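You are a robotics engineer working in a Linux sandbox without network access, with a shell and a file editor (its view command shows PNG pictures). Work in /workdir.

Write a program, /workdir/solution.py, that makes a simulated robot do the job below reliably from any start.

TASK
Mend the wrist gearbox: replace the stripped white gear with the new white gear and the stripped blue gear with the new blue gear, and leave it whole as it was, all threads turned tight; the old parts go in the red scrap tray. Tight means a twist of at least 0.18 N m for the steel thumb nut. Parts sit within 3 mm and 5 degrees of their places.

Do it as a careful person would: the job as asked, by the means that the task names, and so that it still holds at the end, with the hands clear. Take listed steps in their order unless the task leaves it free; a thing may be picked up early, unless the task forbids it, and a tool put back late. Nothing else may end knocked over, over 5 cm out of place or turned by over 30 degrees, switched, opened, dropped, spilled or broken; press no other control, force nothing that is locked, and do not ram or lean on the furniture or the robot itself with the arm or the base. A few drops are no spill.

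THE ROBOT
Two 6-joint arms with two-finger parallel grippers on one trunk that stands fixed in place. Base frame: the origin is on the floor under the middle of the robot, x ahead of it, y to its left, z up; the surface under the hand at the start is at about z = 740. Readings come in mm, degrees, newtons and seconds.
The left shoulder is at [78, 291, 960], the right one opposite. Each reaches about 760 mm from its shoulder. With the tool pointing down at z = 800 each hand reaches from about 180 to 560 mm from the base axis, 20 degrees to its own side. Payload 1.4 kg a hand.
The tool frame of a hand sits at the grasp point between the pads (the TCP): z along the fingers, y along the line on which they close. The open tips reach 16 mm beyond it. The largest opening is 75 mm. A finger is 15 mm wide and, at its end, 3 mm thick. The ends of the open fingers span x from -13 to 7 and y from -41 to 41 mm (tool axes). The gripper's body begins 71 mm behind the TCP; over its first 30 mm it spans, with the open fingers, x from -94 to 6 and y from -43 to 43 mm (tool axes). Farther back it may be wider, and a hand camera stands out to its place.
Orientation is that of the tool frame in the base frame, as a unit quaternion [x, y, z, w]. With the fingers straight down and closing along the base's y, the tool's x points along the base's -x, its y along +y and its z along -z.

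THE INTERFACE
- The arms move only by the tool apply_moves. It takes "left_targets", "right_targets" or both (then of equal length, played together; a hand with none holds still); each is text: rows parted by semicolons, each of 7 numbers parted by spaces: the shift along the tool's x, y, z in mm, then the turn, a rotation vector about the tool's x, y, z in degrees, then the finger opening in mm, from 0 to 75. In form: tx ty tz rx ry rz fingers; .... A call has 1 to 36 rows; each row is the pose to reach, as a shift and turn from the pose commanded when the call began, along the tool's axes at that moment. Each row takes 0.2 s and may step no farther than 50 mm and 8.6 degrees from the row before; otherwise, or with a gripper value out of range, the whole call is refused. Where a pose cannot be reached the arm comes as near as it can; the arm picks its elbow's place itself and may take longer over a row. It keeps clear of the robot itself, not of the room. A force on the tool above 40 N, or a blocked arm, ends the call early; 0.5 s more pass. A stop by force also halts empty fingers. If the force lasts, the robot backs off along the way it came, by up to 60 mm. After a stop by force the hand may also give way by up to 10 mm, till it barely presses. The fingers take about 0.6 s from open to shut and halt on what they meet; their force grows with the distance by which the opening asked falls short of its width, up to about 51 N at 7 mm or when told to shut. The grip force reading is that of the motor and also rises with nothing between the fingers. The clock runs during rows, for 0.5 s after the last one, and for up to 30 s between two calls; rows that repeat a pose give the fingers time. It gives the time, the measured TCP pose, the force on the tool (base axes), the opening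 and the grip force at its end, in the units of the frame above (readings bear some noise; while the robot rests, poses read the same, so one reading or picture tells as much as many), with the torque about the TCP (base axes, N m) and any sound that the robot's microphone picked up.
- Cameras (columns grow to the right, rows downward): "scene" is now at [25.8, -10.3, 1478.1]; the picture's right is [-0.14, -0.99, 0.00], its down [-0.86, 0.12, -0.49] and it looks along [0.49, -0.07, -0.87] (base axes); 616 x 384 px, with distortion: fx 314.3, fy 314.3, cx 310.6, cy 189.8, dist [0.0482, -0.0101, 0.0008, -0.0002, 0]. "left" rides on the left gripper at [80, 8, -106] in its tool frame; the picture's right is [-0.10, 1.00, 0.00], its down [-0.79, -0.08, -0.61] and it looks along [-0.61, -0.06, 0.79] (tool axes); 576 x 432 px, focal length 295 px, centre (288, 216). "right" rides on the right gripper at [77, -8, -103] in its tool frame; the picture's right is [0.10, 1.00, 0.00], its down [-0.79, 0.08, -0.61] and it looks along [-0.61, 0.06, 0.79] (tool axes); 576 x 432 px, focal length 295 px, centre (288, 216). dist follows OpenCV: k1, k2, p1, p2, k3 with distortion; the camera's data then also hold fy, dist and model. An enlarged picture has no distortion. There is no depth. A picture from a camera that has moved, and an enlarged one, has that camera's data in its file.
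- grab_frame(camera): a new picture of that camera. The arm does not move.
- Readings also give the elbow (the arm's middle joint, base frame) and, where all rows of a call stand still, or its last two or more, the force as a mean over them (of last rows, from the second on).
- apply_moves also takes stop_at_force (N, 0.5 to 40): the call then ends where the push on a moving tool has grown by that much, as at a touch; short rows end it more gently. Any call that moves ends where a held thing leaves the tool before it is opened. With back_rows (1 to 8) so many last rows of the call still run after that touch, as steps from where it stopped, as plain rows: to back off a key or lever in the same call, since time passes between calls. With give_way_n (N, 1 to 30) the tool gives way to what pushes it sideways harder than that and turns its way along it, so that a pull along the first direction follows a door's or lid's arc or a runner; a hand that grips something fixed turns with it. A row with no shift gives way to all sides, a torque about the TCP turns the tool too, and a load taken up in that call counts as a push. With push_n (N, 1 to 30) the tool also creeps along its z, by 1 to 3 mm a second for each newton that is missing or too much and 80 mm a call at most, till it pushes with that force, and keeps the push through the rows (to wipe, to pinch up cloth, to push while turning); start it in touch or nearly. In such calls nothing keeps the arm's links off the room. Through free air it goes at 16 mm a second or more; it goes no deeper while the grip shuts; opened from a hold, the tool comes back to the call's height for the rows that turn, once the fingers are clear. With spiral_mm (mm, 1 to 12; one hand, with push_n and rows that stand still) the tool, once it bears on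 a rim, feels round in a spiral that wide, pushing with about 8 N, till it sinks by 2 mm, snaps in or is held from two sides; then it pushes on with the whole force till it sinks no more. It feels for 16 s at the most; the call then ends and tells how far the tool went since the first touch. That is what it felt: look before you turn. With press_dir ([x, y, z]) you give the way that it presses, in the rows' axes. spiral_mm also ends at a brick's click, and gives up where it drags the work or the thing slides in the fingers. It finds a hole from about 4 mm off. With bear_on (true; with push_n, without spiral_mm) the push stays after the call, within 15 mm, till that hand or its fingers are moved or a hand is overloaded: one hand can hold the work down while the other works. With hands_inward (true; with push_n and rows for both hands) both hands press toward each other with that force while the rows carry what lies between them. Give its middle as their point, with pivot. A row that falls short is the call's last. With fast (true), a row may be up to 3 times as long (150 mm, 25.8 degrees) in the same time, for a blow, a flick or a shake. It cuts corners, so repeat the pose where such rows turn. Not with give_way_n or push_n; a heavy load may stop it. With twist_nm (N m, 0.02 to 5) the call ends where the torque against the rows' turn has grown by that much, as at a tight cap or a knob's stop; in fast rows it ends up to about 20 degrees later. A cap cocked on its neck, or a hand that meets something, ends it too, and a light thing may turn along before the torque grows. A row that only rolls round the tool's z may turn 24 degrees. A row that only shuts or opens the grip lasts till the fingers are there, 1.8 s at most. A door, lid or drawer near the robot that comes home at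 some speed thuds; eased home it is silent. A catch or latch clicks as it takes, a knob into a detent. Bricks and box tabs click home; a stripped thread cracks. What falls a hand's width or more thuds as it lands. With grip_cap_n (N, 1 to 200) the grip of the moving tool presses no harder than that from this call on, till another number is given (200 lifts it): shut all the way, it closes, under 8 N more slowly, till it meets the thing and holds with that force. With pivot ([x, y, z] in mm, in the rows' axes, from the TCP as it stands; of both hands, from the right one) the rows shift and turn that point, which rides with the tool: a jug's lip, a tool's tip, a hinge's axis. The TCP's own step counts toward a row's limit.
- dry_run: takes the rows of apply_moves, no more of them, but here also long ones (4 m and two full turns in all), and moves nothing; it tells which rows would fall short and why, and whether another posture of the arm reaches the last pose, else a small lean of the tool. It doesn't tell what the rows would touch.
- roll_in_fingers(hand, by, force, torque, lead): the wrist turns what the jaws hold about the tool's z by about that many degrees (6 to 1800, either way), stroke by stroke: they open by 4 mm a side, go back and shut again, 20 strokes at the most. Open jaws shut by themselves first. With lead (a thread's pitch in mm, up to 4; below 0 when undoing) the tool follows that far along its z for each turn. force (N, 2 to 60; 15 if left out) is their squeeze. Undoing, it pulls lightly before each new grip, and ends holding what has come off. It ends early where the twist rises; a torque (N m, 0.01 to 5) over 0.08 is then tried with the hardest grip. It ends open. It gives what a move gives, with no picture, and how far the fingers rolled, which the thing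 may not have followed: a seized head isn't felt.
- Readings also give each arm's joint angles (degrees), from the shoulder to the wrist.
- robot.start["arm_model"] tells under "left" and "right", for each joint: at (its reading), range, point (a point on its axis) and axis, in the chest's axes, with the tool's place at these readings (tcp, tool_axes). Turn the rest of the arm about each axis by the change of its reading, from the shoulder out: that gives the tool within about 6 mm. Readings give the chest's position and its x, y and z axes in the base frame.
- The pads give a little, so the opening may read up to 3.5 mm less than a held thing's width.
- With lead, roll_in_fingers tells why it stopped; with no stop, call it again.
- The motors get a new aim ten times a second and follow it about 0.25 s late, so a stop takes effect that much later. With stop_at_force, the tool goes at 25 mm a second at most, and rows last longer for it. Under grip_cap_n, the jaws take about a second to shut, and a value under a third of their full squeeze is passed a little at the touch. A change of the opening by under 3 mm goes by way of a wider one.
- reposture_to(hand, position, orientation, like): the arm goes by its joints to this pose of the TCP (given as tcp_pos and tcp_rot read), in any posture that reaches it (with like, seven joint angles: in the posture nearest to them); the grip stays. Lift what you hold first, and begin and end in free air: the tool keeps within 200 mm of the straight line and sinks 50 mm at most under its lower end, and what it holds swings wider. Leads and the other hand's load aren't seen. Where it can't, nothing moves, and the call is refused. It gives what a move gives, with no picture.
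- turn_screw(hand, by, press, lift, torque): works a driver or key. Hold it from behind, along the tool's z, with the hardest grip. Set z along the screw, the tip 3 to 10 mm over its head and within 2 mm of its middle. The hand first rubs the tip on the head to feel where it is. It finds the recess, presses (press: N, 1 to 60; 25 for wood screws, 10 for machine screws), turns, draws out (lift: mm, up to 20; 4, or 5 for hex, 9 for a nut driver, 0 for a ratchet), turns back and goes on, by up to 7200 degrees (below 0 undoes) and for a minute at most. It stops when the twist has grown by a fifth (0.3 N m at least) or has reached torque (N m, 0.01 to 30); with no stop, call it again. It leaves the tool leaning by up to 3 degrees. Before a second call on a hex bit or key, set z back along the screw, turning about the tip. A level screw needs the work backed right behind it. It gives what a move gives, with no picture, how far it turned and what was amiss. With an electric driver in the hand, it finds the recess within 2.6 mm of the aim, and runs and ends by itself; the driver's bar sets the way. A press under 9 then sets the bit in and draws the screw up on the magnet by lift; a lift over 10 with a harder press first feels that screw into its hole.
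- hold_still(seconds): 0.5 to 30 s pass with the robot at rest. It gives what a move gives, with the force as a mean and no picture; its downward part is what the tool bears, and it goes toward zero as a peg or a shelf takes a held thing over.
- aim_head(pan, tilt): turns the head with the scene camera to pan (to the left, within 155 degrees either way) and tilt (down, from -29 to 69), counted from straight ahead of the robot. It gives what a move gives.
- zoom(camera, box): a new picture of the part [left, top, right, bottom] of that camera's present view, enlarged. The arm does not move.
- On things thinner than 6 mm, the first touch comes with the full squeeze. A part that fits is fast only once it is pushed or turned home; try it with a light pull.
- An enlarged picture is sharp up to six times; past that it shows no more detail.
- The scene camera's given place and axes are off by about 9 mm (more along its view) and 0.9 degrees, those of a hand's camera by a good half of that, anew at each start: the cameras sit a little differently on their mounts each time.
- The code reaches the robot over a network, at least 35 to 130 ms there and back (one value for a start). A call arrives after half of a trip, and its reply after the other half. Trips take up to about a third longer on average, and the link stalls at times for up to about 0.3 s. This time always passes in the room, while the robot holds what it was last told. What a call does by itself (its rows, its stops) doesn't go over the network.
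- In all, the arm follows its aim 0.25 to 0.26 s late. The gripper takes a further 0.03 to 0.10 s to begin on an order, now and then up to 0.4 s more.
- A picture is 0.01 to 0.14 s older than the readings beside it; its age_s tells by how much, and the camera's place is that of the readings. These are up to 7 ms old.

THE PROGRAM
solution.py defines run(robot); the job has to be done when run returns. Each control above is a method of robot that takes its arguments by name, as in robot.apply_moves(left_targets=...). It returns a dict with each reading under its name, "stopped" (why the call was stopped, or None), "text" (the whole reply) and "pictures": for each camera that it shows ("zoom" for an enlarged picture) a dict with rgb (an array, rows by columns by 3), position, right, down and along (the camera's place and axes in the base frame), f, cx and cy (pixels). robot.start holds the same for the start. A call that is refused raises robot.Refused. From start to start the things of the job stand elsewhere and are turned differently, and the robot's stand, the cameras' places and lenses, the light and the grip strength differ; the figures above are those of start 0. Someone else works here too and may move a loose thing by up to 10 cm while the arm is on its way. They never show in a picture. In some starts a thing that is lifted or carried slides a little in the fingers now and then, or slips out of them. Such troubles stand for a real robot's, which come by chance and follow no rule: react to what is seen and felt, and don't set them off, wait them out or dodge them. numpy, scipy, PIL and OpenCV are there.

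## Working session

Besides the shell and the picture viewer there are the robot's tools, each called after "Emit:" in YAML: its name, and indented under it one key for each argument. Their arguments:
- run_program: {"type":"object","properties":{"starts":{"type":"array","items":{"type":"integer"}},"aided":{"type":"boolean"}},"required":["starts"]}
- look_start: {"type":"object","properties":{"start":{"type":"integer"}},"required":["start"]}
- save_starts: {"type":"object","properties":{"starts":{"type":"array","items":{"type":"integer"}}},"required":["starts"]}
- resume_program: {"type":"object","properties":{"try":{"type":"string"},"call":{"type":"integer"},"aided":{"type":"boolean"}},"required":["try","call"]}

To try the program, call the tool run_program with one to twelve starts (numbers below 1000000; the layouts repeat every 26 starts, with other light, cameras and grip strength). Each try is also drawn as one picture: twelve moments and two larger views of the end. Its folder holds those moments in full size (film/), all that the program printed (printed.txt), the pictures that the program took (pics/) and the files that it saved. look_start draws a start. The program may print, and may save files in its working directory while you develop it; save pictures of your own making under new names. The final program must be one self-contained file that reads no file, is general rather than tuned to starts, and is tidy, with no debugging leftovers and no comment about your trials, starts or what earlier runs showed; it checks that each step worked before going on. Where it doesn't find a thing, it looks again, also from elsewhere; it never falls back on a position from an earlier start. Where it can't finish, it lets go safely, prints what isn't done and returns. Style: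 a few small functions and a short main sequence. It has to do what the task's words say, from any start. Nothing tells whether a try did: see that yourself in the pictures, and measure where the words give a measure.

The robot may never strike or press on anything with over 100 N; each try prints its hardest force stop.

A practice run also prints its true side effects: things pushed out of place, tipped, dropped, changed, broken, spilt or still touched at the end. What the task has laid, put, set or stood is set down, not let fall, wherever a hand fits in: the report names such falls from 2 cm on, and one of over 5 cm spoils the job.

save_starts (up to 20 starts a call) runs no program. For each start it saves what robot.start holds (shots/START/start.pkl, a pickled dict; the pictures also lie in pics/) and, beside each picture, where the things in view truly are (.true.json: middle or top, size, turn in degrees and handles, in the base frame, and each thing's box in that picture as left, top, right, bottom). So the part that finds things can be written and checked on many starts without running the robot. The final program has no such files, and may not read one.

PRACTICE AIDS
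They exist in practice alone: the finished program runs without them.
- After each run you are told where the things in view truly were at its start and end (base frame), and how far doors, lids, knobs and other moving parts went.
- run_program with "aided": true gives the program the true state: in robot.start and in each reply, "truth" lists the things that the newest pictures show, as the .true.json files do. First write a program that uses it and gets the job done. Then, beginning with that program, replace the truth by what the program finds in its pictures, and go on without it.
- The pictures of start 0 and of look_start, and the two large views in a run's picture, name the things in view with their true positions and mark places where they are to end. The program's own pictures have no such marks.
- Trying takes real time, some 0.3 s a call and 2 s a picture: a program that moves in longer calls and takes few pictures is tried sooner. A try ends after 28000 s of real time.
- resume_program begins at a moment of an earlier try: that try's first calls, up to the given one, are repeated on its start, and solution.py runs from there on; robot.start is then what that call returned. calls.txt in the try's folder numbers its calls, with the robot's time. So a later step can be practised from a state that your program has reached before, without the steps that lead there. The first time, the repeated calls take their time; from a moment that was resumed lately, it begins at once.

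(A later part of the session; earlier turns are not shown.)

Emit:
run_program:
  starts: [2061,2089,2117,2146,2174,2202,2231,2259,2288,2316,2345,2373]
  aided: false

```text
start 2061: the program ran to its end; ended at 873 s after 480 calls; force stops 0; side effects: none; picture: runs/056_start2061/film.png
truly, at the start (base frame, mm): white gear middle [461.0, 103.0, 759.0], turned 62.0 degrees; blue gear middle [462.0, 319.0, 755.0], turned 37.0 degrees; brass gear middle [490.0, -132.0, 809.0], turned -90.0 degrees; bearing bar middle [490.0, -100.0, 824.0], turned -90.0 degrees; steel thumb nut middle [490.0, -12.0, 835.0], turned -90.0 degrees; steel thumb nut middle [490.0, -188.0, 835.0], turned -90.0 degrees; stripped white gear middle [490.0, -69.0, 800.0], turned -90.0 degrees; stripped blue gear middle [490.0, -100.0, 804.0], turned -90.0 degrees; red scrap tray top [490.0, -390.0, 744.0], turned -90.0 degrees; red scrap tray middle [490.0, -390.0, 754.0], turned -90.0 degrees
truly, at the end (base frame, mm): white gear middle [490.0, -69.0, 800.0], turned 42.0 degrees; blue gear middle [490.0, -100.0, 804.0], turned -9.0 degrees; brass gear middle [490.0, -132.0, 809.0], turned -86.0 degrees; bearing bar middle [490.0, -100.0, 824.0], turned -90.0 degrees; steel thumb nut middle [490.0, -12.0, 835.0], turned 27.0 degrees; steel thumb nut middle [490.0, -188.0, 835.0], turned 51.0 degrees; stripped white gear middle [492.0, -420.0, 763.0], turned -122.0 degrees; stripped blue gear middle [490.0, -359.0, 759.0], turned -110.0 degrees; red scrap tray top [490.0, -390.0, 744.0], turned -90.0 degrees; red scrap tray middle [490.0, -390.0, 754.0], turned -90.0 degrees
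The left thumb nut is down on the bar and tight: 0.46 N m read.
The right thumb nut is down on the bar and tight: 0.53 N m read.
The gearbox is mended.

start 2089: the program ran to its end; ended at 888 s after 490 calls; force stops 0; side effects: none; picture: runs/056_start2089/film.png
truly, at the start (base frame, mm): white gear middle [573.0, 217.0, 759.0], turned 49.0 degrees; blue gear middle [593.0, 315.0, 755.0], turned -47.0 degrees; brass gear middle [490.0, 18.0, 809.0], turned -90.0 degrees; bearing bar middle [490.0, 50.0, 824.0], turned -90.0 degrees; steel thumb nut middle [490.0, 138.0, 835.0], turned -90.0 degrees; steel thumb nut middle [490.0, -38.0, 835.0], turned -90.0 degrees; stripped white gear middle [490.0, 81.0, 800.0], turned -90.0 degrees; stripped blue gear middle [490.0, 50.0, 804.0], turned -90.0 degrees; red scrap tray top [490.0, -240.0, 744.0], turned -90.0 degrees; red scrap tray middle [490.0, -240.0, 754.0], turned -90.0 degrees
truly, at the end (base frame, mm): white gear middle [490.0, 81.0, 800.0], turned 53.0 degrees; blue gear middle [490.0, 50.0, 804.0], turned -49.0 degrees; brass gear middle [490.0, 19.0, 809.0], turned -83.0 degrees; bearing bar middle [490.0, 50.0, 824.0], turned -90.0 degrees; steel thumb nut middle [490.0, 138.0, 835.0], turned 45.0 degrees; steel thumb nut middle [490.0, -38.0, 835.0], turned 23.0 degrees; stripped white gear middle [492.0, -270.0, 763.0], turned -103.0 degrees; stripped blue gear middle [490.0, -208.0, 759.0], turned -88.0 degrees; red scrap tray top [490.0, -240.0, 744.0], turned -90.0 degrees; red scrap tray middle [490.0, -240.0, 754.0], turned -90.0 degrees
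The left thumb nut is down on the bar and tight: 0.46 N m read.
The right thumb nut is down on the bar and tight: 0.53 N m read.
The gearbox is mended.

start 2117: the program ran to its end; ended at 808 s after 394 calls; force stops 0; side effects: none; picture: runs/056_start2117/film.png
truly, at the start (base frame, mm): white gear middle [381.0, 21.0, 759.0], turned -105.0 degrees; blue gear middle [416.0, 376.0, 755.0], turned -72.0 degrees; brass gear middle [490.0, 18.0, 809.0], turned -90.0 degrees; bearing bar middle [490.0, 50.0, 824.0], turned -90.0 degrees; steel thumb nut middle [490.0, 138.0, 835.0], turned -90.0 degrees; steel thumb nut middle [490.0, -38.0, 835.0], turned -90.0 degrees; stripped white gear middle [490.0, 82.0, 800.0], turned -90.0 degrees; stripped blue gear middle [490.0, 50.0, 804.0], turned -90.0 degrees; red scrap tray top [490.0, -240.0, 744.0], turned -90.0 degrees; red scrap tray middle [490.0, -240.0, 754.0], turned -90.0 degrees
truly, at the end (base frame, mm): white gear middle [490.0, 82.0, 800.0], turned -79.0 degrees; blue gear middle [490.0, 50.0, 804.0], turned -85.0 degrees; brass gear middle [490.0, 18.0, 809.0], turned -89.0 degrees; bearing bar middle [254.0, -55.0, 744.0], turned -89.0 degrees; steel thumb nut middle [386.0, 90.0, 747.0], turned 70.0 degrees; steel thumb nut middle [327.0, 64.0, 747.0], turned 110.0 degrees; stripped white gear middle [490.0, -270.0, 763.0], turned -112.0 degrees; stripped blue gear middle [490.0, -211.0, 759.0], turned -89.0 degrees; red scrap tray top [490.0, -240.0, 744.0], turned -90.0 degrees; red scrap tray middle [490.0, -240.0, 754.0], turned -90.0 degrees
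the bearing bar is not where it was
Stopped: cannot find the bearing bar within reach. Not done: fit the bearing bar; screw the left thumb nut on; screw the right thumb nut on.

start 2146: the program ran to its end; ended at 918 s after 517 calls; force stops 0; side effects: none; picture: runs/056_start2146/film.png
truly, at the start (base frame, mm): white gear middle [548.0, 160.0, 759.0], turned -65.0 degrees; blue gear middle [460.0, 287.0, 755.0], turned 70.0 degrees; brass gear middle [490.0, -82.0, 809.0], turned -90.0 degrees; bearing bar middle [490.0, -50.0, 824.0], turned -90.0 degrees; steel thumb nut middle [490.0, 38.0, 835.0], turned -90.0 degrees; steel thumb nut middle [490.0, -138.0, 835.0], turned -90.0 degrees; stripped white gear middle [490.0, -19.0, 800.0], turned -90.0 degrees; stripped blue gear middle [490.0, -50.0, 804.0], turned -90.0 degrees; red scrap tray top [490.0, -340.0, 744.0], turned -90.0 degrees; red scrap tray middle [490.0, -340.0, 754.0], turned -90.0 degrees
truly, at the end (base frame, mm): white gear middle [490.0, -18.0, 800.0], turned -67.0 degrees; blue gear middle [490.0, -50.0, 804.0], turned 67.0 degrees; brass gear middle [490.0, -82.0, 809.0], turned -105.0 degrees; bearing bar middle [490.0, -50.0, 824.0], turned -90.0 degrees; steel thumb nut middle [490.0, 38.0, 835.0], turned 4.0 degrees; steel thumb nut middle [490.0, -138.0, 835.0], turned 56.0 degrees; stripped white gear middle [489.0, -370.0, 763.0], turned -103.0 degrees; stripped blue gear middle [488.0, -310.0, 759.0], turned -108.0 degrees; red scrap tray top [490.0, -340.0, 744.0], turned -90.0 degrees; red scrap tray middle [490.0, -340.0, 754.0], turned -90.0 degrees
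The left thumb nut is down on the bar and tight: 0.50 N m read.
The right thumb nut is down on the bar and tight: 0.45 N m read.
The gearbox is mended.

start 2174: the program ran to its end; ended at 935 s after 517 calls; force stops 0; side effects: none; picture: runs/056_start2174/film.png
truly, at the start (base frame, mm): white gear middle [747.0, 54.0, 759.0], turned -3.0 degrees; blue gear middle [638.0, 11.0, 755.0], turned -126.0 degrees; brass gear middle [490.0, -182.0, 809.0], turned -90.0 degrees; bearing bar middle [490.0, -150.0, 824.0], turned -90.0 degrees; steel thumb nut middle [490.0, -62.0, 835.0], turned -90.0 degrees; steel thumb nut middle [490.0, -238.0, 835.0], turned -90.0 degrees; stripped white gear middle [490.0, -119.0, 800.0], turned -90.0 degrees; stripped blue gear middle [490.0, -150.0, 804.0], turned -90.0 degrees; red scrap tray top [490.0, -440.0, 744.0], turned -90.0 degrees; red scrap tray middle [490.0, -440.0, 754.0], turned -90.0 degrees
truly, at the end (base frame, mm): white gear middle [490.0, -119.0, 800.0], turned -88.0 degrees; blue gear middle [490.0, -150.0, 804.0], turned -118.0 degrees; brass gear middle [490.0, -182.0, 809.0], turned -89.0 degrees; bearing bar middle [490.0, -150.0, 824.0], turned -90.0 degrees; steel thumb nut middle [490.0, -62.0, 835.0], turned 23.0 degrees; steel thumb nut middle [490.0, -238.0, 835.0], turned 49.0 degrees; stripped white gear middle [493.0, -472.0, 763.0], turned -121.0 degrees; stripped blue gear middle [490.0, -411.0, 759.0], turned -109.0 degrees; red scrap tray top [490.0, -440.0, 744.0], turned -90.0 degrees; red scrap tray middle [490.0, -440.0, 754.0], turned -90.0 degrees
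the bearing bar has been moved
The left thumb nut is down on the bar and tight: 0.46 N m read.
The right thumb nut is down on the bar and tight: 0.51 N m read.
The gearbox is mended.

start 2202: the program ran to its end; ended at 877 s after 492 calls; force stops 0; side effects: none; picture: runs/056_start2202/film.png
truly, at the start (base frame, mm): white gear middle [452.0, 104.0, 759.0], turned 108.0 degrees; blue gear middle [575.0, 241.0, 755.0], turned -177.0 degrees; brass gear middle [490.0, -182.0, 809.0], turned -90.0 degrees; bearing bar middle [490.0, -150.0, 824.0], turned -90.0 degrees; steel thumb nut middle [490.0, -62.0, 835.0], turned -90.0 degrees; steel thumb nut middle [490.0, -238.0, 835.0], turned -90.0 degrees; stripped white gear middle [490.0, -119.0, 800.0], turned -90.0 degrees; stripped blue gear middle [490.0, -150.0, 804.0], turned -90.0 degrees; red scrap tray top [490.0, -440.0, 744.0], turned -90.0 degrees; red scrap tray middle [490.0, -440.0, 754.0], turned -90.0 degrees
truly, at the end (base frame, mm): white gear middle [490.0, -119.0, 800.0], turned 79.0 degrees; blue gear middle [490.0, -150.0, 804.0], turned 144.0 degrees; brass gear middle [490.0, -182.0, 809.0], turned -74.0 degrees; bearing bar middle [490.0, -150.0, 824.0], turned -90.0 degrees; steel thumb nut middle [490.0, -62.0, 835.0], turned 24.0 degrees; steel thumb nut middle [490.0, -238.0, 835.0], turned 48.0 degrees; stripped white gear middle [490.0, -469.0, 763.0], turned -119.0 degrees; stripped blue gear middle [489.0, -410.0, 759.0], turned -108.0 degrees; red scrap tray top [490.0, -440.0, 744.0], turned -90.0 degrees; red scrap tray middle [490.0, -440.0, 754.0], turned -90.0 degrees
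The left thumb nut is down on the bar and tight: 0.49 N m read.
The right thumb nut is down on the bar and tight: 0.51 N m read.
The gearbox is mended.

start 2231: the program ran to its end; ended at 939 s after 490 calls; force stops 0; side effects: none; picture: runs/056_start2231/film.png
truly, at the start (base frame, mm): white gear middle [384.0, 214.0, 759.0], turned -122.0 degrees; blue gear middle [373.0, 60.0, 755.0], turned -54.0 degrees; brass gear middle [490.0, -82.0, 809.0], turned -90.0 degrees; bearing bar middle [490.0, -50.0, 824.0], turned -90.0 degrees; steel thumb nut middle [490.0, 38.0, 835.0], turned -90.0 degrees; steel thumb nut middle [490.0, -138.0, 835.0], turned -90.0 degrees; stripped white gear middle [490.0, -19.0, 800.0], turned -90.0 degrees; stripped blue gear middle [490.0, -50.0, 804.0], turned -90.0 degrees; red scrap tray top [490.0, -340.0, 744.0], turned -90.0 degrees; red scrap tray middle [490.0, -340.0, 754.0], turned -90.0 degrees; leaflet middle [694.0, -160.0, 873.0], turned -88.0 degrees
truly, at the end (base frame, mm): white gear middle [490.0, -19.0, 800.0], turned -91.0 degrees; blue gear middle [490.0, -50.0, 804.0], turned -90.0 degrees; brass gear middle [490.0, -82.0, 809.0], turned -90.0 degrees; bearing bar middle [490.0, -51.0, 824.0], turned -90.0 degrees; steel thumb nut middle [490.0, 38.0, 835.0], turned 54.0 degrees; steel thumb nut middle [490.0, -138.0, 835.0], turned 31.0 degrees; stripped white gear middle [489.0, -372.0, 763.0], turned -104.0 degrees; stripped blue gear middle [492.0, -312.0, 759.0], turned -107.0 degrees; red scrap tray top [490.0, -340.0, 744.0], turned -90.0 degrees; red scrap tray middle [490.0, -340.0, 754.0], turned -90.0 degrees
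The left thumb nut is down on the bar and tight: 0.49 N m read.
The right thumb nut is down on the bar and tight: 0.51 N m read.
The gearbox is mended.

start 2259: the program ran to its end; ended at 911 s after 508 calls; force stops 0; side effects: none; picture: runs/056_start2259/film.png
truly, at the start (base frame, mm): white gear middle [561.0, 195.0, 759.0], turned 28.0 degrees; blue gear middle [406.0, 109.0, 755.0], turned -82.0 degrees; brass gear middle [490.0, -82.0, 809.0], turned -90.0 degrees; bearing bar middle [490.0, -50.0, 824.0], turned -90.0 degrees; steel thumb nut middle [490.0, 38.0, 835.0], turned -90.0 degrees; steel thumb nut middle [490.0, -138.0, 835.0], turned -90.0 degrees; stripped white gear middle [490.0, -19.0, 800.0], turned -90.0 degrees; stripped blue gear middle [490.0, -50.0, 804.0], turned -90.0 degrees; red scrap tray top [490.0, -340.0, 744.0], turned -90.0 degrees; red scrap tray middle [490.0, -340.0, 754.0], turned -90.0 degrees
truly, at the end (base frame, mm): white gear middle [490.0, -19.0, 800.0], turned 20.0 degrees; blue gear middle [490.0, -50.0, 804.0], turned -98.0 degrees; brass gear middle [490.0, -82.0, 809.0], turned -90.0 degrees; bearing bar middle [490.0, -50.0, 824.0], turned -90.0 degrees; steel thumb nut middle [490.0, 38.0, 835.0], turned 55.0 degrees; steel thumb nut middle [490.0, -138.0, 835.0], turned 60.0 degrees; stripped white gear middle [491.0, -371.0, 763.0], turned -101.0 degrees; stripped blue gear middle [489.0, -311.0, 759.0], turned -107.0 degrees; red scrap tray top [490.0, -340.0, 744.0], turned -90.0 degrees; red scrap tray middle [490.0, -340.0, 754.0], turned -90.0 degrees
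the bearing bar slipped out of the fingers
The left thumb nut is down on the bar and tight: 0.48 N m read.
The right thumb nut is down on the bar and tight: 0.48 N m read.
The gearbox is mended.

start 2288: the program ran to its end; ended at 878 s after 481 calls; force stops 0; side effects: none; picture: runs/056_start2288/film.png
truly, at the start (base frame, mm): white gear middle [495.0, 230.0, 759.0], turned -79.0 degrees; blue gear middle [401.0, 212.0, 755.0], turned -150.0 degrees; brass gear middle [490.0, 18.0, 809.0], turned -90.0 degrees; bearing bar middle [490.0, 50.0, 824.0], turned -90.0 degrees; steel thumb nut middle [490.0, 138.0, 835.0], turned -90.0 degrees; steel thumb nut middle [490.0, -38.0, 835.0], turned -90.0 degrees; stripped white gear middle [490.0, 81.0, 800.0], turned -90.0 degrees; stripped blue gear middle [490.0, 50.0, 804.0], turned -90.0 degrees; red scrap tray top [490.0, -240.0, 744.0], turned -90.0 degrees; red scrap tray middle [490.0, -240.0, 754.0], turned -90.0 degrees; leaflet middle [683.0, 128.0, 873.0], turned -99.0 degrees
truly, at the end (base frame, mm): white gear middle [490.0, 81.0, 800.0], turned -80.0 degrees; blue gear middle [490.0, 50.0, 804.0], turned -139.0 degrees; brass gear middle [490.0, 18.0, 809.0], turned -83.0 degrees; bearing bar middle [489.0, 50.0, 824.0], turned -90.0 degrees; steel thumb nut middle [490.0, 138.0, 835.0], turned 41.0 degrees; steel thumb nut middle [490.0, -38.0, 835.0], turned 93.0 degrees; stripped white gear middle [491.0, -270.0, 763.0], turned -100.0 degrees; stripped blue gear middle [491.0, -212.0, 759.0], turned -88.0 degrees; red scrap tray top [490.0, -240.0, 744.0], turned -90.0 degrees; red scrap tray middle [490.0, -240.0, 754.0], turned -90.0 degrees
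The left thumb nut is down on the bar and tight: 0.53 N m read.
The right thumb nut is down on the bar and tight: 0.48 N m read.
The gearbox is mended.

start 2316: the program ran to its end; ended at 1669 s after 856 calls; force stops 0; side effects: none; picture: runs/056_start2316/film.png
truly, at the start (base frame, mm): white gear middle [370.0, -44.0, 759.0], turned -78.0 degrees; blue gear middle [467.0, 181.0, 755.0], turned 163.0 degrees; brass gear middle [490.0, -82.0, 809.0], turned -90.0 degrees; bearing bar middle [490.0, -50.0, 824.0], turned -90.0 degrees; steel thumb nut middle [490.0, 38.0, 835.0], turned -90.0 degrees; steel thumb nut middle [490.0, -138.0, 835.0], turned -90.0 degrees; stripped white gear middle [490.0, -19.0, 800.0], turned -90.0 degrees; stripped blue gear middle [490.0, -50.0, 804.0], turned -90.0 degrees; red scrap tray top [490.0, -340.0, 744.0], turned -90.0 degrees; red scrap tray middle [490.0, -340.0, 754.0], turned -90.0 degrees
truly, at the end (base frame, mm): white gear middle [490.0, -19.0, 800.0], turned -128.0 degrees; blue gear middle [490.0, -50.0, 804.0], turned 168.0 degrees; brass gear middle [409.0, -30.0, 750.0], turned -59.0 degrees; bearing bar middle [334.0, -197.0, 744.0], turned -90.0 degrees; steel thumb nut middle [376.0, 26.0, 747.0], turned 43.0 degrees; steel thumb nut middle [316.0, 2.0, 747.0], turned 139.0 degrees; stripped white gear middle [492.0, -372.0, 763.0], turned -103.0 degrees; stripped blue gear middle [491.0, -312.0, 759.0], turned -110.0 degrees; red scrap tray top [490.0, -340.0, 744.0], turned -90.0 degrees; red scrap tray middle [490.0, -340.0, 754.0], turned -90.0 degrees
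the brass gear is not where it was
Stopped: the brass gear cannot be brought to the gearbox. Not done: fit the brass gear; fit the bearing bar; screw the left thumb nut on; screw the right thumb nut on.

start 2345: the program ran to its end; ended at 1071 s after 586 calls; force stops 0; side effects: none; picture: runs/056_start2345/film.png
truly, at the start (base frame, mm): white gear middle [565.0, 20.0, 759.0], turned 180.0 degrees; blue gear middle [433.0, 227.0, 755.0], turned -168.0 degrees; brass gear middle [490.0, -182.0, 809.0], turned -90.0 degrees; bearing bar middle [490.0, -150.0, 824.0], turned -90.0 degrees; steel thumb nut middle [490.0, -62.0, 835.0], turned -90.0 degrees; steel thumb nut middle [490.0, -238.0, 835.0], turned -90.0 degrees; stripped white gear middle [490.0, -119.0, 800.0], turned -90.0 degrees; stripped blue gear middle [490.0, -150.0, 804.0], turned -90.0 degrees; red scrap tray top [490.0, -440.0, 744.0], turned -90.0 degrees; red scrap tray middle [490.0, -440.0, 754.0], turned -90.0 degrees
truly, at the end (base frame, mm): white gear middle [490.0, -119.0, 800.0], turned 173.0 degrees; blue gear middle [490.0, -150.0, 804.0], turned 176.0 degrees; brass gear middle [490.0, -182.0, 809.0], turned 178.0 degrees; bearing bar middle [490.0, -151.0, 824.0], turned 90.0 degrees; steel thumb nut middle [490.0, -62.0, 835.0], turned 30.0 degrees; steel thumb nut middle [490.0, -238.0, 835.0], turned 43.0 degrees; stripped white gear middle [490.0, -469.0, 763.0], turned -118.0 degrees; stripped blue gear middle [487.0, -409.0, 759.0], turned -108.0 degrees; red scrap tray top [490.0, -440.0, 744.0], turned -90.0 degrees; red scrap tray middle [490.0, -440.0, 754.0], turned -90.0 degrees
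the bearing bar has been moved
the bearing bar slipped out of the fingers
the bearing bar has swung in the fingers
the bearing bar slipped out of the fingers
The left thumb nut is down on the bar and tight: 0.51 N m read.
The right thumb nut is down on the bar and tight: 0.51 N m read.
The gearbox is mended.

start 2373: the program ran to its end; ended at 863 s after 479 calls; force stops 0; side effects: none; picture: runs/056_start2373/film.png
truly, at the start (base frame, mm): white gear middle [461.0, 103.0, 759.0], turned 62.0 degrees; blue gear middle [462.0, 319.0, 755.0], turned 37.0 degrees; brass gear middle [490.0, -132.0, 809.0], turned -90.0 degrees; bearing bar middle [490.0, -100.0, 824.0], turned -90.0 degrees; steel thumb nut middle [490.0, -12.0, 835.0], turned -90.0 degrees; steel thumb nut middle [490.0, -188.0, 835.0], turned -90.0 degrees; stripped white gear middle [490.0, -69.0, 800.0], turned -90.0 degrees; stripped blue gear middle [490.0, -100.0, 804.0], turned -90.0 degrees; red scrap tray top [490.0, -390.0, 744.0], turned -90.0 degrees; red scrap tray middle [490.0, -390.0, 754.0], turned -90.0 degrees
truly, at the end (base frame, mm): white gear middle [490.0, -69.0, 800.0], turned 41.0 degrees; blue gear middle [490.0, -100.0, 804.0], turned -25.0 degrees; brass gear middle [490.0, -132.0, 809.0], turned -90.0 degrees; bearing bar middle [490.0, -100.0, 824.0], turned -90.0 degrees; steel thumb nut middle [490.0, -12.0, 835.0], turned 31.0 degrees; steel thumb nut middle [490.0, -188.0, 835.0], turned 57.0 degrees; stripped white gear middle [492.0, -421.0, 763.0], turned -122.0 degrees; stripped blue gear middle [490.0, -358.0, 759.0], turned -109.0 degrees; red scrap tray top [490.0, -390.0, 744.0], turned -90.0 degrees; red scrap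 tray middle [490.0, -390.0, 754.0], turned -90.0 degrees
The left thumb nut is down on the bar and tight: 0.46 N m read.
The right thumb nut is down on the bar and tight: 0.49 N m read.
The gearbox is mended.
```

```bash
cd /workdir && sed -n 1,420p dev/mend.py
```

```text
"""Mend the wrist gearbox: swap its two stripped gears and close it up again.

Lengths are in mm and angles in degrees. A pose is a 4x4 matrix, in the base frame
unless said otherwise. Things are located by fitting their outlines to the edges in
a picture. Each look at the gearbox also corrects the arm's idea of its own pose.
"""
from copy import deepcopy
from itertools import islice, product
from operator import itemgetter

import cv2
import numpy as np
from numpy.linalg import inv, norm
from scipy.spatial.transform import Rotation
from scipy.stats import qmc

TABLE = 740.0           # height of the work surface
TRAVEL = TABLE + 150    # finger ends clear everything on it at this height
THREAD = 6              # turns (and mm) from a nut's first bite to its seat
TIGHT = 0.38            # N m read on a nut, to be sure of 0.18 beyond the joints' friction
FIRM = 0.45             # N m read on a nut, at which it is turned no farther
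UP = np.array([0.0, 0.0, 1.0])
first, second = itemgetter(0), itemgetter(1)


class Mishap(Exception):
    """A step did not work out; it may be tried again."""


class Stuck(Exception):
    """The job cannot be finished."""


# ------------------------------------------------------------------ geometry

def unit(v):
    return v / norm(v, axis=-1, keepdims=True)


def pose(shift=(0, 0, 0), turn=(0, 0, 0)):
    T = np.eye(4)
    T[:3, :3] = Rotation.from_rotvec(turn, degrees=True).as_matrix()
    T[:3, 3] = shift
    return T


def frame(origin, axes):
    return pose(origin, Rotation.from_matrix(np.transpose(axes)).as_rotvec(degrees=True))


def twist(T):
    return np.r_[T[:3, 3], Rotation.from_matrix(T[:3, :3]).as_rotvec(degrees=True)]


def apply(T, points):
    return np.asarray(points, float) @ T[:3, :3].T + T[:3, 3]


def nudge(T, shift, turn=(0, 0, 0)):
    """T shifted, and turned about its own origin, along the base's axes."""
    return pose(T[:3, 3] + shift, turn) @ pose(-T[:3, 3]) @ T


def gap(A, B):
    """The shift and turn that nudge B onto A."""
    return np.r_[A[:3, 3] - B[:3, 3], twist(A @ inv(B))[3:]]


def spin(angle):
    return pose(turn=angle * UP)


def heading(v):
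    return np.degrees(np.arctan2(v[1], v[0]))


def lean(T):
    """The angle between a frame's z and the vertical."""
    return np.degrees(np.arccos(min(1, abs(T[2, 2]))))


def tipped(T):
    """The angle by which a part's axis is off the upright; 180 on its head."""
    return np.degrees(np.arccos(np.clip(T[2, 2], -1, 1)))


def tilt_of(tool):
    return np.degrees(np.arctan2(-tool[2, 0], -tool[2, 2]))


def wrap(angle):
    return (angle + 180) % 360 - 180


def aim(point, yaw, tilt):
    """The tool with its finger ends at point, leaning by tilt toward the heading yaw."""
    return pose(point, yaw * UP) @ pose(turn=(0, 180 - tilt, 0)) @ pose(-16 * UP)


# ------------------------------------------------------------------ shapes
# An outline is an array of rows: a point on an edge, then that edge's direction.

def line(a, b, step=2.0):
    a, b = np.array(a, float), np.array(b, float)
    n = max(2, int(norm(b - a) / step))
    return np.c_[a + (np.arange(n)[:, None] + 0.5) / n * (b - a), np.tile(unit(b - a), (n, 1))]


def ring(radius, z, y=0):
    a = np.linspace(0, 2 * np.pi, max(12, int(4 * radius)), endpoint=False)
    cos, sin = np.cos(a), np.sin(a)
    return np.c_[radius * cos, radius * sin + y, 0 * a + z, -sin, cos, 0 * a]


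def rectangle(x, y, z, corner=0):
    return np.vstack([line((s * x, corner - y, z), (s * x, y - corner, z), 3) for s in (-1, 1)]
                     + [line((corner - x, s * y, z), (x - corner, s * y, z)) for s in (-1, 1)])


def moved(T, outline):
    return np.c_[apply(T, outline[:, :3]), outline[:, 3:] @ T[:3, :3].T]


def teeth():
    """The outline of a 30-tooth wheel, 8 mm thick."""
    flank = np.array([[21.6, 1.02, 0, 1, -0.08, 0], [23.2, 0.65, 0, 0.92, -0.39, 0]])
    tooth = np.vstack([flank, flank * [1, -1, 1, 1, -1, 1], [23.9, 0, 0, 0, 1, 0], [20.6, 2.16, 0, -0.1, 1, 0]])
    return np.vstack([moved(pose(z * UP, angle * UP), tooth) for z in (0, 7.9) for angle in range(0, 360, 12)])


class Rod:
    """An upright cylinder."""

    def __init__(self, radius, low, high, y=0):
        self.radius, self.low, self.high, self.axis = radius, low, high, np.array([0, y, 0.0])

    def outline(self, eye):
        toward = (eye - self.axis) * [1, 1, 0]
        cos = min(1, self.radius / norm(toward))
        along, across = unit(toward) * cos, np.cross(UP, unit(toward)) * np.sqrt(1 - cos ** 2)
        feet = [self.axis + self.radius * (along + s * across) for s in (-1, 1)]
        return np.vstack([ring(self.radius, z, self.axis[1]) for z in (self.low, self.high)]
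                         + [line(p + self.low * UP, p + self.high * UP) for p in feet])

    def hides(self, points, rays):
        span = (np.array([self.low + 0.25, self.high - 0.25]) - points[:, 2:]) / rays[:, 2:]
        enter, leave = np.sort(span).clip(0, 1).T
        start, way = (points - self.axis)[:, :2], rays[:, :2]
        t = np.clip(-(start * way).sum(1) / (way ** 2).sum(1), enter, leave)
        return (leave > enter) & (norm(start + t[:, None] * way, axis=1) < self.radius - 0.25)

    def distance(self, points):
        out = norm((points - self.axis)[:, :2], axis=1) - self.radius
        return np.hypot(out.clip(0), (points[:, 2] - self.high).clip(0))


class Block:
    """A box between two corners."""

    def __init__(self, low, high):
        self.low, self.high = np.array(low, float), np.array(high, float)

    def hides(self, points, rays):
        a, b = (self.low + 0.25 - points) / rays, (self.high - 0.25 - points) / rays
        return np.minimum(a, b).max(1).clip(0) < np.maximum(a, b).min(1).clip(max=1)

    def distance(self, points):
        return norm(points - points.clip([*self.low[:2], -np.inf], self.high), axis=1)


class Thing:
    """A shape with its origin in the middle of its underside, and its pose, if known.

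    rods and marks make up its outline, bulk is the rest of its body, top is the flat
    outline by which it is spotted from afar, and tint is its log colour over the table's.
    """

    def __init__(self, name, top, rods=(), bulk=(), marks=(), tint=(0, 0, 0)):
        self.name, self.top, self.tint = name, top, np.array(tint)
        self.rods, self.solids, self.marks = list(rods), [*rods, *bulk], list(marks)
        radii = norm(top[:, :2], axis=1)
        self.round, self.size, self.height = np.ptp(radii) < 1, radii.max(), top[0, 2]
        self.pose = None

    def outline(self, eye):
        return np.vstack([rod.outline(eye) for rod in self.rods] + self.marks)

    def hull(self, place):
        return apply(place, self.outline(np.array([500.0, 0, 500]))[:, :3])

    def hides(self, points, eye, place):
        points, eye = apply(inv(place), points), apply(inv(place), eye)
        return np.any([solid.hides(points, eye - points + 1e-6) for solid in self.solids], axis=0)

    def distance(self, points):
        """How far points are from it, or from the space under it, which cannot be reached from above."""
        points = apply(inv(self.pose), points)
        return np.min([solid.distance(points) for solid in self.solids], axis=0)


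class Part(Thing):
    """A loose part of the gearbox.

    seat is its (y, z) there and entry the height of the pin that it goes onto. neck is
    the height from which up it is gripped, with its width there; rim is the same for its
    widest place, by which it is taken when it has fallen over. Tipped by flank, it stays on its side.
    """

    def __init__(self, name, seat, entry, neck, rim, flank, **shape):
        super().__init__(name, **shape)
        self.seat, self.entry, self.neck, self.rim, self.flank = pose((0, *seat)), entry, neck, rim, flank
        self.where, self.width, self.lost_at = 'gearbox', neck[1], None

    @property
    def opening(self):
        return self.width + 13

    def doubt(self, shift, turn):
        """The spreads of its pose. Round its own axis, a round part is known to a tooth's pitch."""
        return [shift, shift, shift, turn, turn, 3.6 if self.round else min(turn, 2)]

    def lose(self):
        self.where, self.pose, self.lost_at = 'loose', None, self.pose[:3, 3]

    def attitudes(self):
        """Turns that cover the ways in which it can come to lie."""
        if not self.round:
            return [spin(yaw) for yaw in range(-90, 90, 3)]
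        return [spin(137.5 * k) @ pose(turn=(0, np.degrees(np.arccos(1 - k / 200)), 0)) for k in range(401)]

    def grasp(self, yaw, tilt):
        """The tool's pose on it. The flatter the fingers lie, the farther in and up they go."""
        top = max([self.height] + [rod.high for rod in self.rods])
        height = np.interp(tilt, (45, 62), (self.neck[0] + 5.5 * np.sin(np.radians(tilt)), top - 2))
        return aim(apply(spin(yaw), (np.interp(tilt, (25, 55), (0, 3.5)), 0, height)), yaw, tilt)


def gear(name, seat, hub_radius, hub_low, grip_z, tint=(0, 0, 0)):
    high = 79 - seat[1]
    flank = 175 - heading((24 - hub_radius, high - 8))
    return Part(name, seat, 88.5, (grip_z, 2 * hub_radius - 1), (4, 46.5), flank, top=ring(23, 8), tint=tint,
                rods=[Rod(hub_radius, hub_low, high)], bulk=[Rod(22.5, 0, 7.9), Rod(10.5, 8, hub_low)],
                marks=[teeth(), ring(3.15, high), ring(3.15, 0)])


def thumb_nut(name, y):
    return Part(name, (y, 88), 100, (4, 25), (10, 25), 100, top=ring(13, 15), rods=[Rod(13, 5, 15), Rod(7.3, 0, 5)],
                marks=[moved(spin(angle), ring(3.2, z)) for angle in (0, 15) for z in (0, 15)])


def bearing_bar():
    top = rectangle(14.9, 101.9, 8)
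    holes = [ring(3.5, 8, y) for y in (-88, -31.5, 0, 31.5, 88)]
    return Part('bearing bar', (0, 80), 100, (0.5, 30), (4, 30), 0, top=top,
                bulk=[Block((-14.9, -101.9, 0), (14.9, 101.9, 8))],
                marks=[top, rectangle(14.9, 101.9, 0), *holes])


def casing():
    label = [(-30.4, 9.2, 6), (-30.4, -72.2, 6), (-30.4, -72.2, 26.3), (-30.4, 9.2, 26.3)]
    rods, marks = [], [line(label[i - 1], label[i], 2.5) for i in range(4)]
    for s in (-1, 1):
        rods += [Rod(6.95, 40, 80, 88 * s), Rod(2.95, 80, 98.3, 88 * s)]
        marks += [ring(1.9, 99.9, 88 * s), ring(4.55, 8.5, 114 * s),
                  line((-10, 123.7 * s, 5.5), (10, 123.7 * s, 5.5))]
    for y, collar in ((-31.5, 58.8), (0, 49.8), (31.5, 40.9)):
        rods += [Rod(5.5, 40, collar, y), Rod(3, collar, 85.3, y)]
        marks += [ring(1.4, 88.5, y)]
    bulk = [Block((-30, -102, 0), (30, 102, 39.5)), Block((-12, -124, 0), (12, 124, 5.5)),
            Block((30, 48, 0), (83, 78, 36)), Rod(10.5, 40, 49, 63)]
    return Thing('gearbox', rectangle(14.9, 101.9, 88), rods, bulk, marks, tint=(-0.9, -0.85, -0.75))


def scrap_tray():
    rim = rectangle(54.5, 74.5, 27.5, corner=12)
    walls = [Block((x - 1, -73, 0), (x + 1, 73, 27.5)) for x in (-52, 52)]
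    walls += [Block((-53, y - 1, 0), (53, y + 1, 27.5)) for y in (-72, 72)]
    return Thing('red scrap tray', rim, bulk=[Block((-52, -72, 0), (52, 72, 4)), *walls],
                 marks=[rim, rectangle(53.5, 73.5, 3, corner=12)], tint=(0, -0.7, -0.65))


# ------------------------------------------------------------------ fitting outlines

class View:
    """A picture with the pose of its camera. Pixels under the given hulls are not used."""

    def __init__(self, picture, camera, hulls=()):
        self.image = cv2.GaussianBlur(picture['rgb'].astype(np.float32), (0, 0), 0.8)
        self.camera, self.eye, self.f = camera, camera[:3, 3], picture['f']
        self.centre = np.array([picture['cx'], picture['cy']]) - 0.5
        self.size = np.array(self.image.shape[1::-1])
        self.clear = np.zeros(self.image.shape[:2], np.uint8)
        self.clear[3:-3, 3:-3] = 1
        self.mask(hulls)

    def mask(self, hulls):
        for hull in hulls:
            cv2.fillConvexPoly(self.clear, cv2.convexHull(self.project(hull).astype(np.int32)), 0)

    def project(self, points):
        p = apply(inv(self.camera), points)
        return p[..., :2] / p[..., 2:].clip(1) * self.f + self.centre

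    def sample(self, uv):
        return cv2.remap(self.image, uv.astype(np.float32), None, cv2.INTER_LINEAR,
                         borderMode=cv2.BORDER_REPLICATE)

    def shows(self, uv):
        uv = uv.clip(0, self.size - 1).astype(int)
        return self.clear[uv[..., 1], uv[..., 0]] > 0

    def slid(self, T, point, uv):
        """The pose T swung round the eye till its point is at the pixel uv."""
        ray = self.camera[:3, :3] @ np.r_[(uv - self.centre) / self.f, 1]
        turn = np.degrees(np.cross(unit(apply(T, point) - self.eye), unit(ray)))
        return pose(self.eye, turn) @ pose(-self.eye) @ T

    def trace(self, outline, everywhere=False):
        """Which rows of an outline are in the clear (or anywhere in the picture), their pixels and normals."""
        uv = self.project(outline[:, :3])
        along = unit(self.project(outline[:, :3] + 0.05 * outline[:, 3:]) - uv + 1e-12)
        seen = ((uv > 0) & (uv < self.size - 1)).all(1) if everywhere else self.shows(uv)
        seen &= abs((unit(outline[:, :3] - self.eye) * outline[:, 3:]).sum(1)) < 0.95       # not end on
        return seen, uv[seen], along[seen, ::-1] * [1, -1]

    def crossings(self, uv, normals, reach):
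        """Offsets and strengths (0 to 1) of the picture's edges along each normal."""
        steps = np.arange(-reach - 2, reach + 3)
        across = uv[:, None] + steps[:, None] * normals[:, None]
        profile = np.mean([self.sample(across + k * normals[:, None, ::-1] * [1, -1]) for k in range(-2, 3)], 0)
        slope = norm(profile[:, 2:] - profile[:, :-2], axis=2)
        a, b, c = slope[:, :-2], slope[:, 1:-1], slope[:, 2:]
        peak = (b > a) & (b >= c)
        contrast = (b / (profile[:, 2:-2].mean(2) + 25)) ** 2
        return (steps[2:-2] + peak * 0.5 * (a - c) / np.minimum(a - 2 * b + c, -1e-9),
                peak * contrast / (contrast + 0.06 ** 2))


def edge_maps(image, clear, shrink):
    """How much more edge than usual each pixel has, for twelve directions."""
    smooth = cv2.GaussianBlur(np.log(image + 25), (0, 0), 0.4 * shrink)
    gx, gy = cv2.Sobel(smooth, -1, 1, 0) / 4, cv2.Sobel(smooth, -1, 0, 1) / 4
    xx, xy, yy = (gx * gx).sum(2), (gx * gy).sum(2), (gy * gy).sum(2)
    maps = []
    for angle in np.arange(12) * np.pi / 6:
        aligned = ((xx - yy) * np.cos(angle) + 2 * xy * np.sin(angle)).clip(0) / (xx + yy + 1e-9)
        edge = (aligned ** 4 * (xx + yy) / (xx + yy + 0.06 ** 2) * clear).astype(np.float32)
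        edge = cv2.resize(edge, None, fx=1 / shrink, fy=1 / shrink, interpolation=cv2.INTER_AREA)
        maps.append(cv2.GaussianBlur(edge, (0, 0), 0.8) - 0.7 * cv2.blur(edge, (13, 13)))
    return np.array(maps)


def direction_bins(normals):
    return np.round(np.arctan2(normals[:, 1], normals[:, 0]) / np.pi * 12).astype(int) % 12


def agreement(normals, values):
    """The mean of values over an outline's points; low unless its edges along and across both have their share."""
    main = np.linalg.eigh(normals.T @ normals)[1][:, 1]
    along = (normals @ main) ** 2
    weights = np.array([along / (along.sum() + 3), (1 - along) / (len(along) - along.sum() + 3)], np.float32)
    return np.sqrt(np.tensordot(weights, values, 1).clip(0).prod(0))


def best_matches(view, trials, middle, reach, least=-1):
    """Slide outlines, each at a trial pose, over the picture by up to reach pixels: the six best poses."""
    shrink = 2 if reach < 70 else 3
    r = int(reach / shrink)
    maps = np.pad(edge_maps(view.image, view.clear, shrink), ((0, 0), (r, r + 1), (r, r + 1)))
    windows = np.lib.stride_tricks.sliding_window_view(maps, (2 * r + 1, 2 * r + 1), (1, 2))
    pixel, ranked = view.project(middle), []
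    for outline, T in trials:
        centre = outline[:, :3].mean(0)
        T = view.slid(T, centre, pixel)
        uv, normals = view.trace(moved(T, outline), everywhere=True)[1:]
        u, v = np.round((uv + 0.5) / shrink - 0.5).astype(int).T
        match = agreement(normals, windows[direction_bins(normals), v, u])
        shift = (np.array(np.unravel_index(match.argmax(), match.shape))[::-1] - r) * shrink
        ranked.append((match.max(), view.slid(T, centre, pixel + shift)))
    return [T for score, T in sorted(ranked, key=first, reverse=True)[:6] if score > least]


def refine(views, outline, T, guess, doubt, slack):
    """Pull an outline onto the edges within slack pixels: pose, score (0 to 1), covariance."""
    for tolerance in np.geomspace(slack, 0.7, 2 + int(2 * np.log(slack))):
        matches = []
        for view in views:
            width = max(0.7, tolerance * (view.f / views[0].f) ** 0.5)
            seen, uv, normals = view.trace(moved(T, outline))
            if seen.any():
                matches.append((view, width, outline[seen, :3], uv, normals,
                                *view.crossings(uv, normals, int(2.5 * width) + 2)))
        for _ in range(3):
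            hessian, hits = inv(doubt), []
            pull = -hessian @ twist(inv(guess) @ T)
            for view, width, points, uv, normals, offsets, strengths in matches:
                misses = offsets - ((view.project(apply(T, points)) - uv) * normals).sum(1)[:, None]
                weights = strengths * np.exp(-0.5 * (misses / width) ** 2)
                miss, hit = misses[np.arange(len(uv)), weights.argmax(1)], weights.max(1)
                in_camera = inv(view.camera) @ T
                p = apply(in_camera, points)
                slope = np.c_[normals, -(normals * p[:, :2]).sum(1) / p[:, 2]] * view.f / p[:, 2:]
                slope = slope @ in_camera[:3, :3]
                J = np.c_[slope, np.radians(np.cross(points, slope))]
                weighted = J.T * hit / (2 * width) ** 2
                hessian, pull = hessian + weighted @ J, pull + weighted @ miss
                hits.append(agreement(normals, hit))
            step = np.linalg.solve(hessian, pull)
            T = T @ pose(step[:3], step[3:])
    return T, np.mean(hits or [0]), inv(hessian)


def fit(views, outline, guess, doubt):
    """Fit an outline whose pose is guess, with the covariance doubt in its own frame."""
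    doubt = np.diag(np.square(doubt)) if np.ndim(doubt) == 1 else doubt
    middle, best = outline[:, :3].mean(0), (guess, -1, doubt)
    shifts = [views[0].project(apply(guess @ pose(x[:3], x[3:]), middle)) for x in np.linalg.cholesky(doubt).T]
    spread = norm(shifts - views[0].project(apply(guess, middle)))
    for share in (1, 0.5, 0.25):
        samples = (qmc.Halton(6, seed=0).random(64) - 0.5) * 3.4 * share @ np.linalg.cholesky(doubt).T
```

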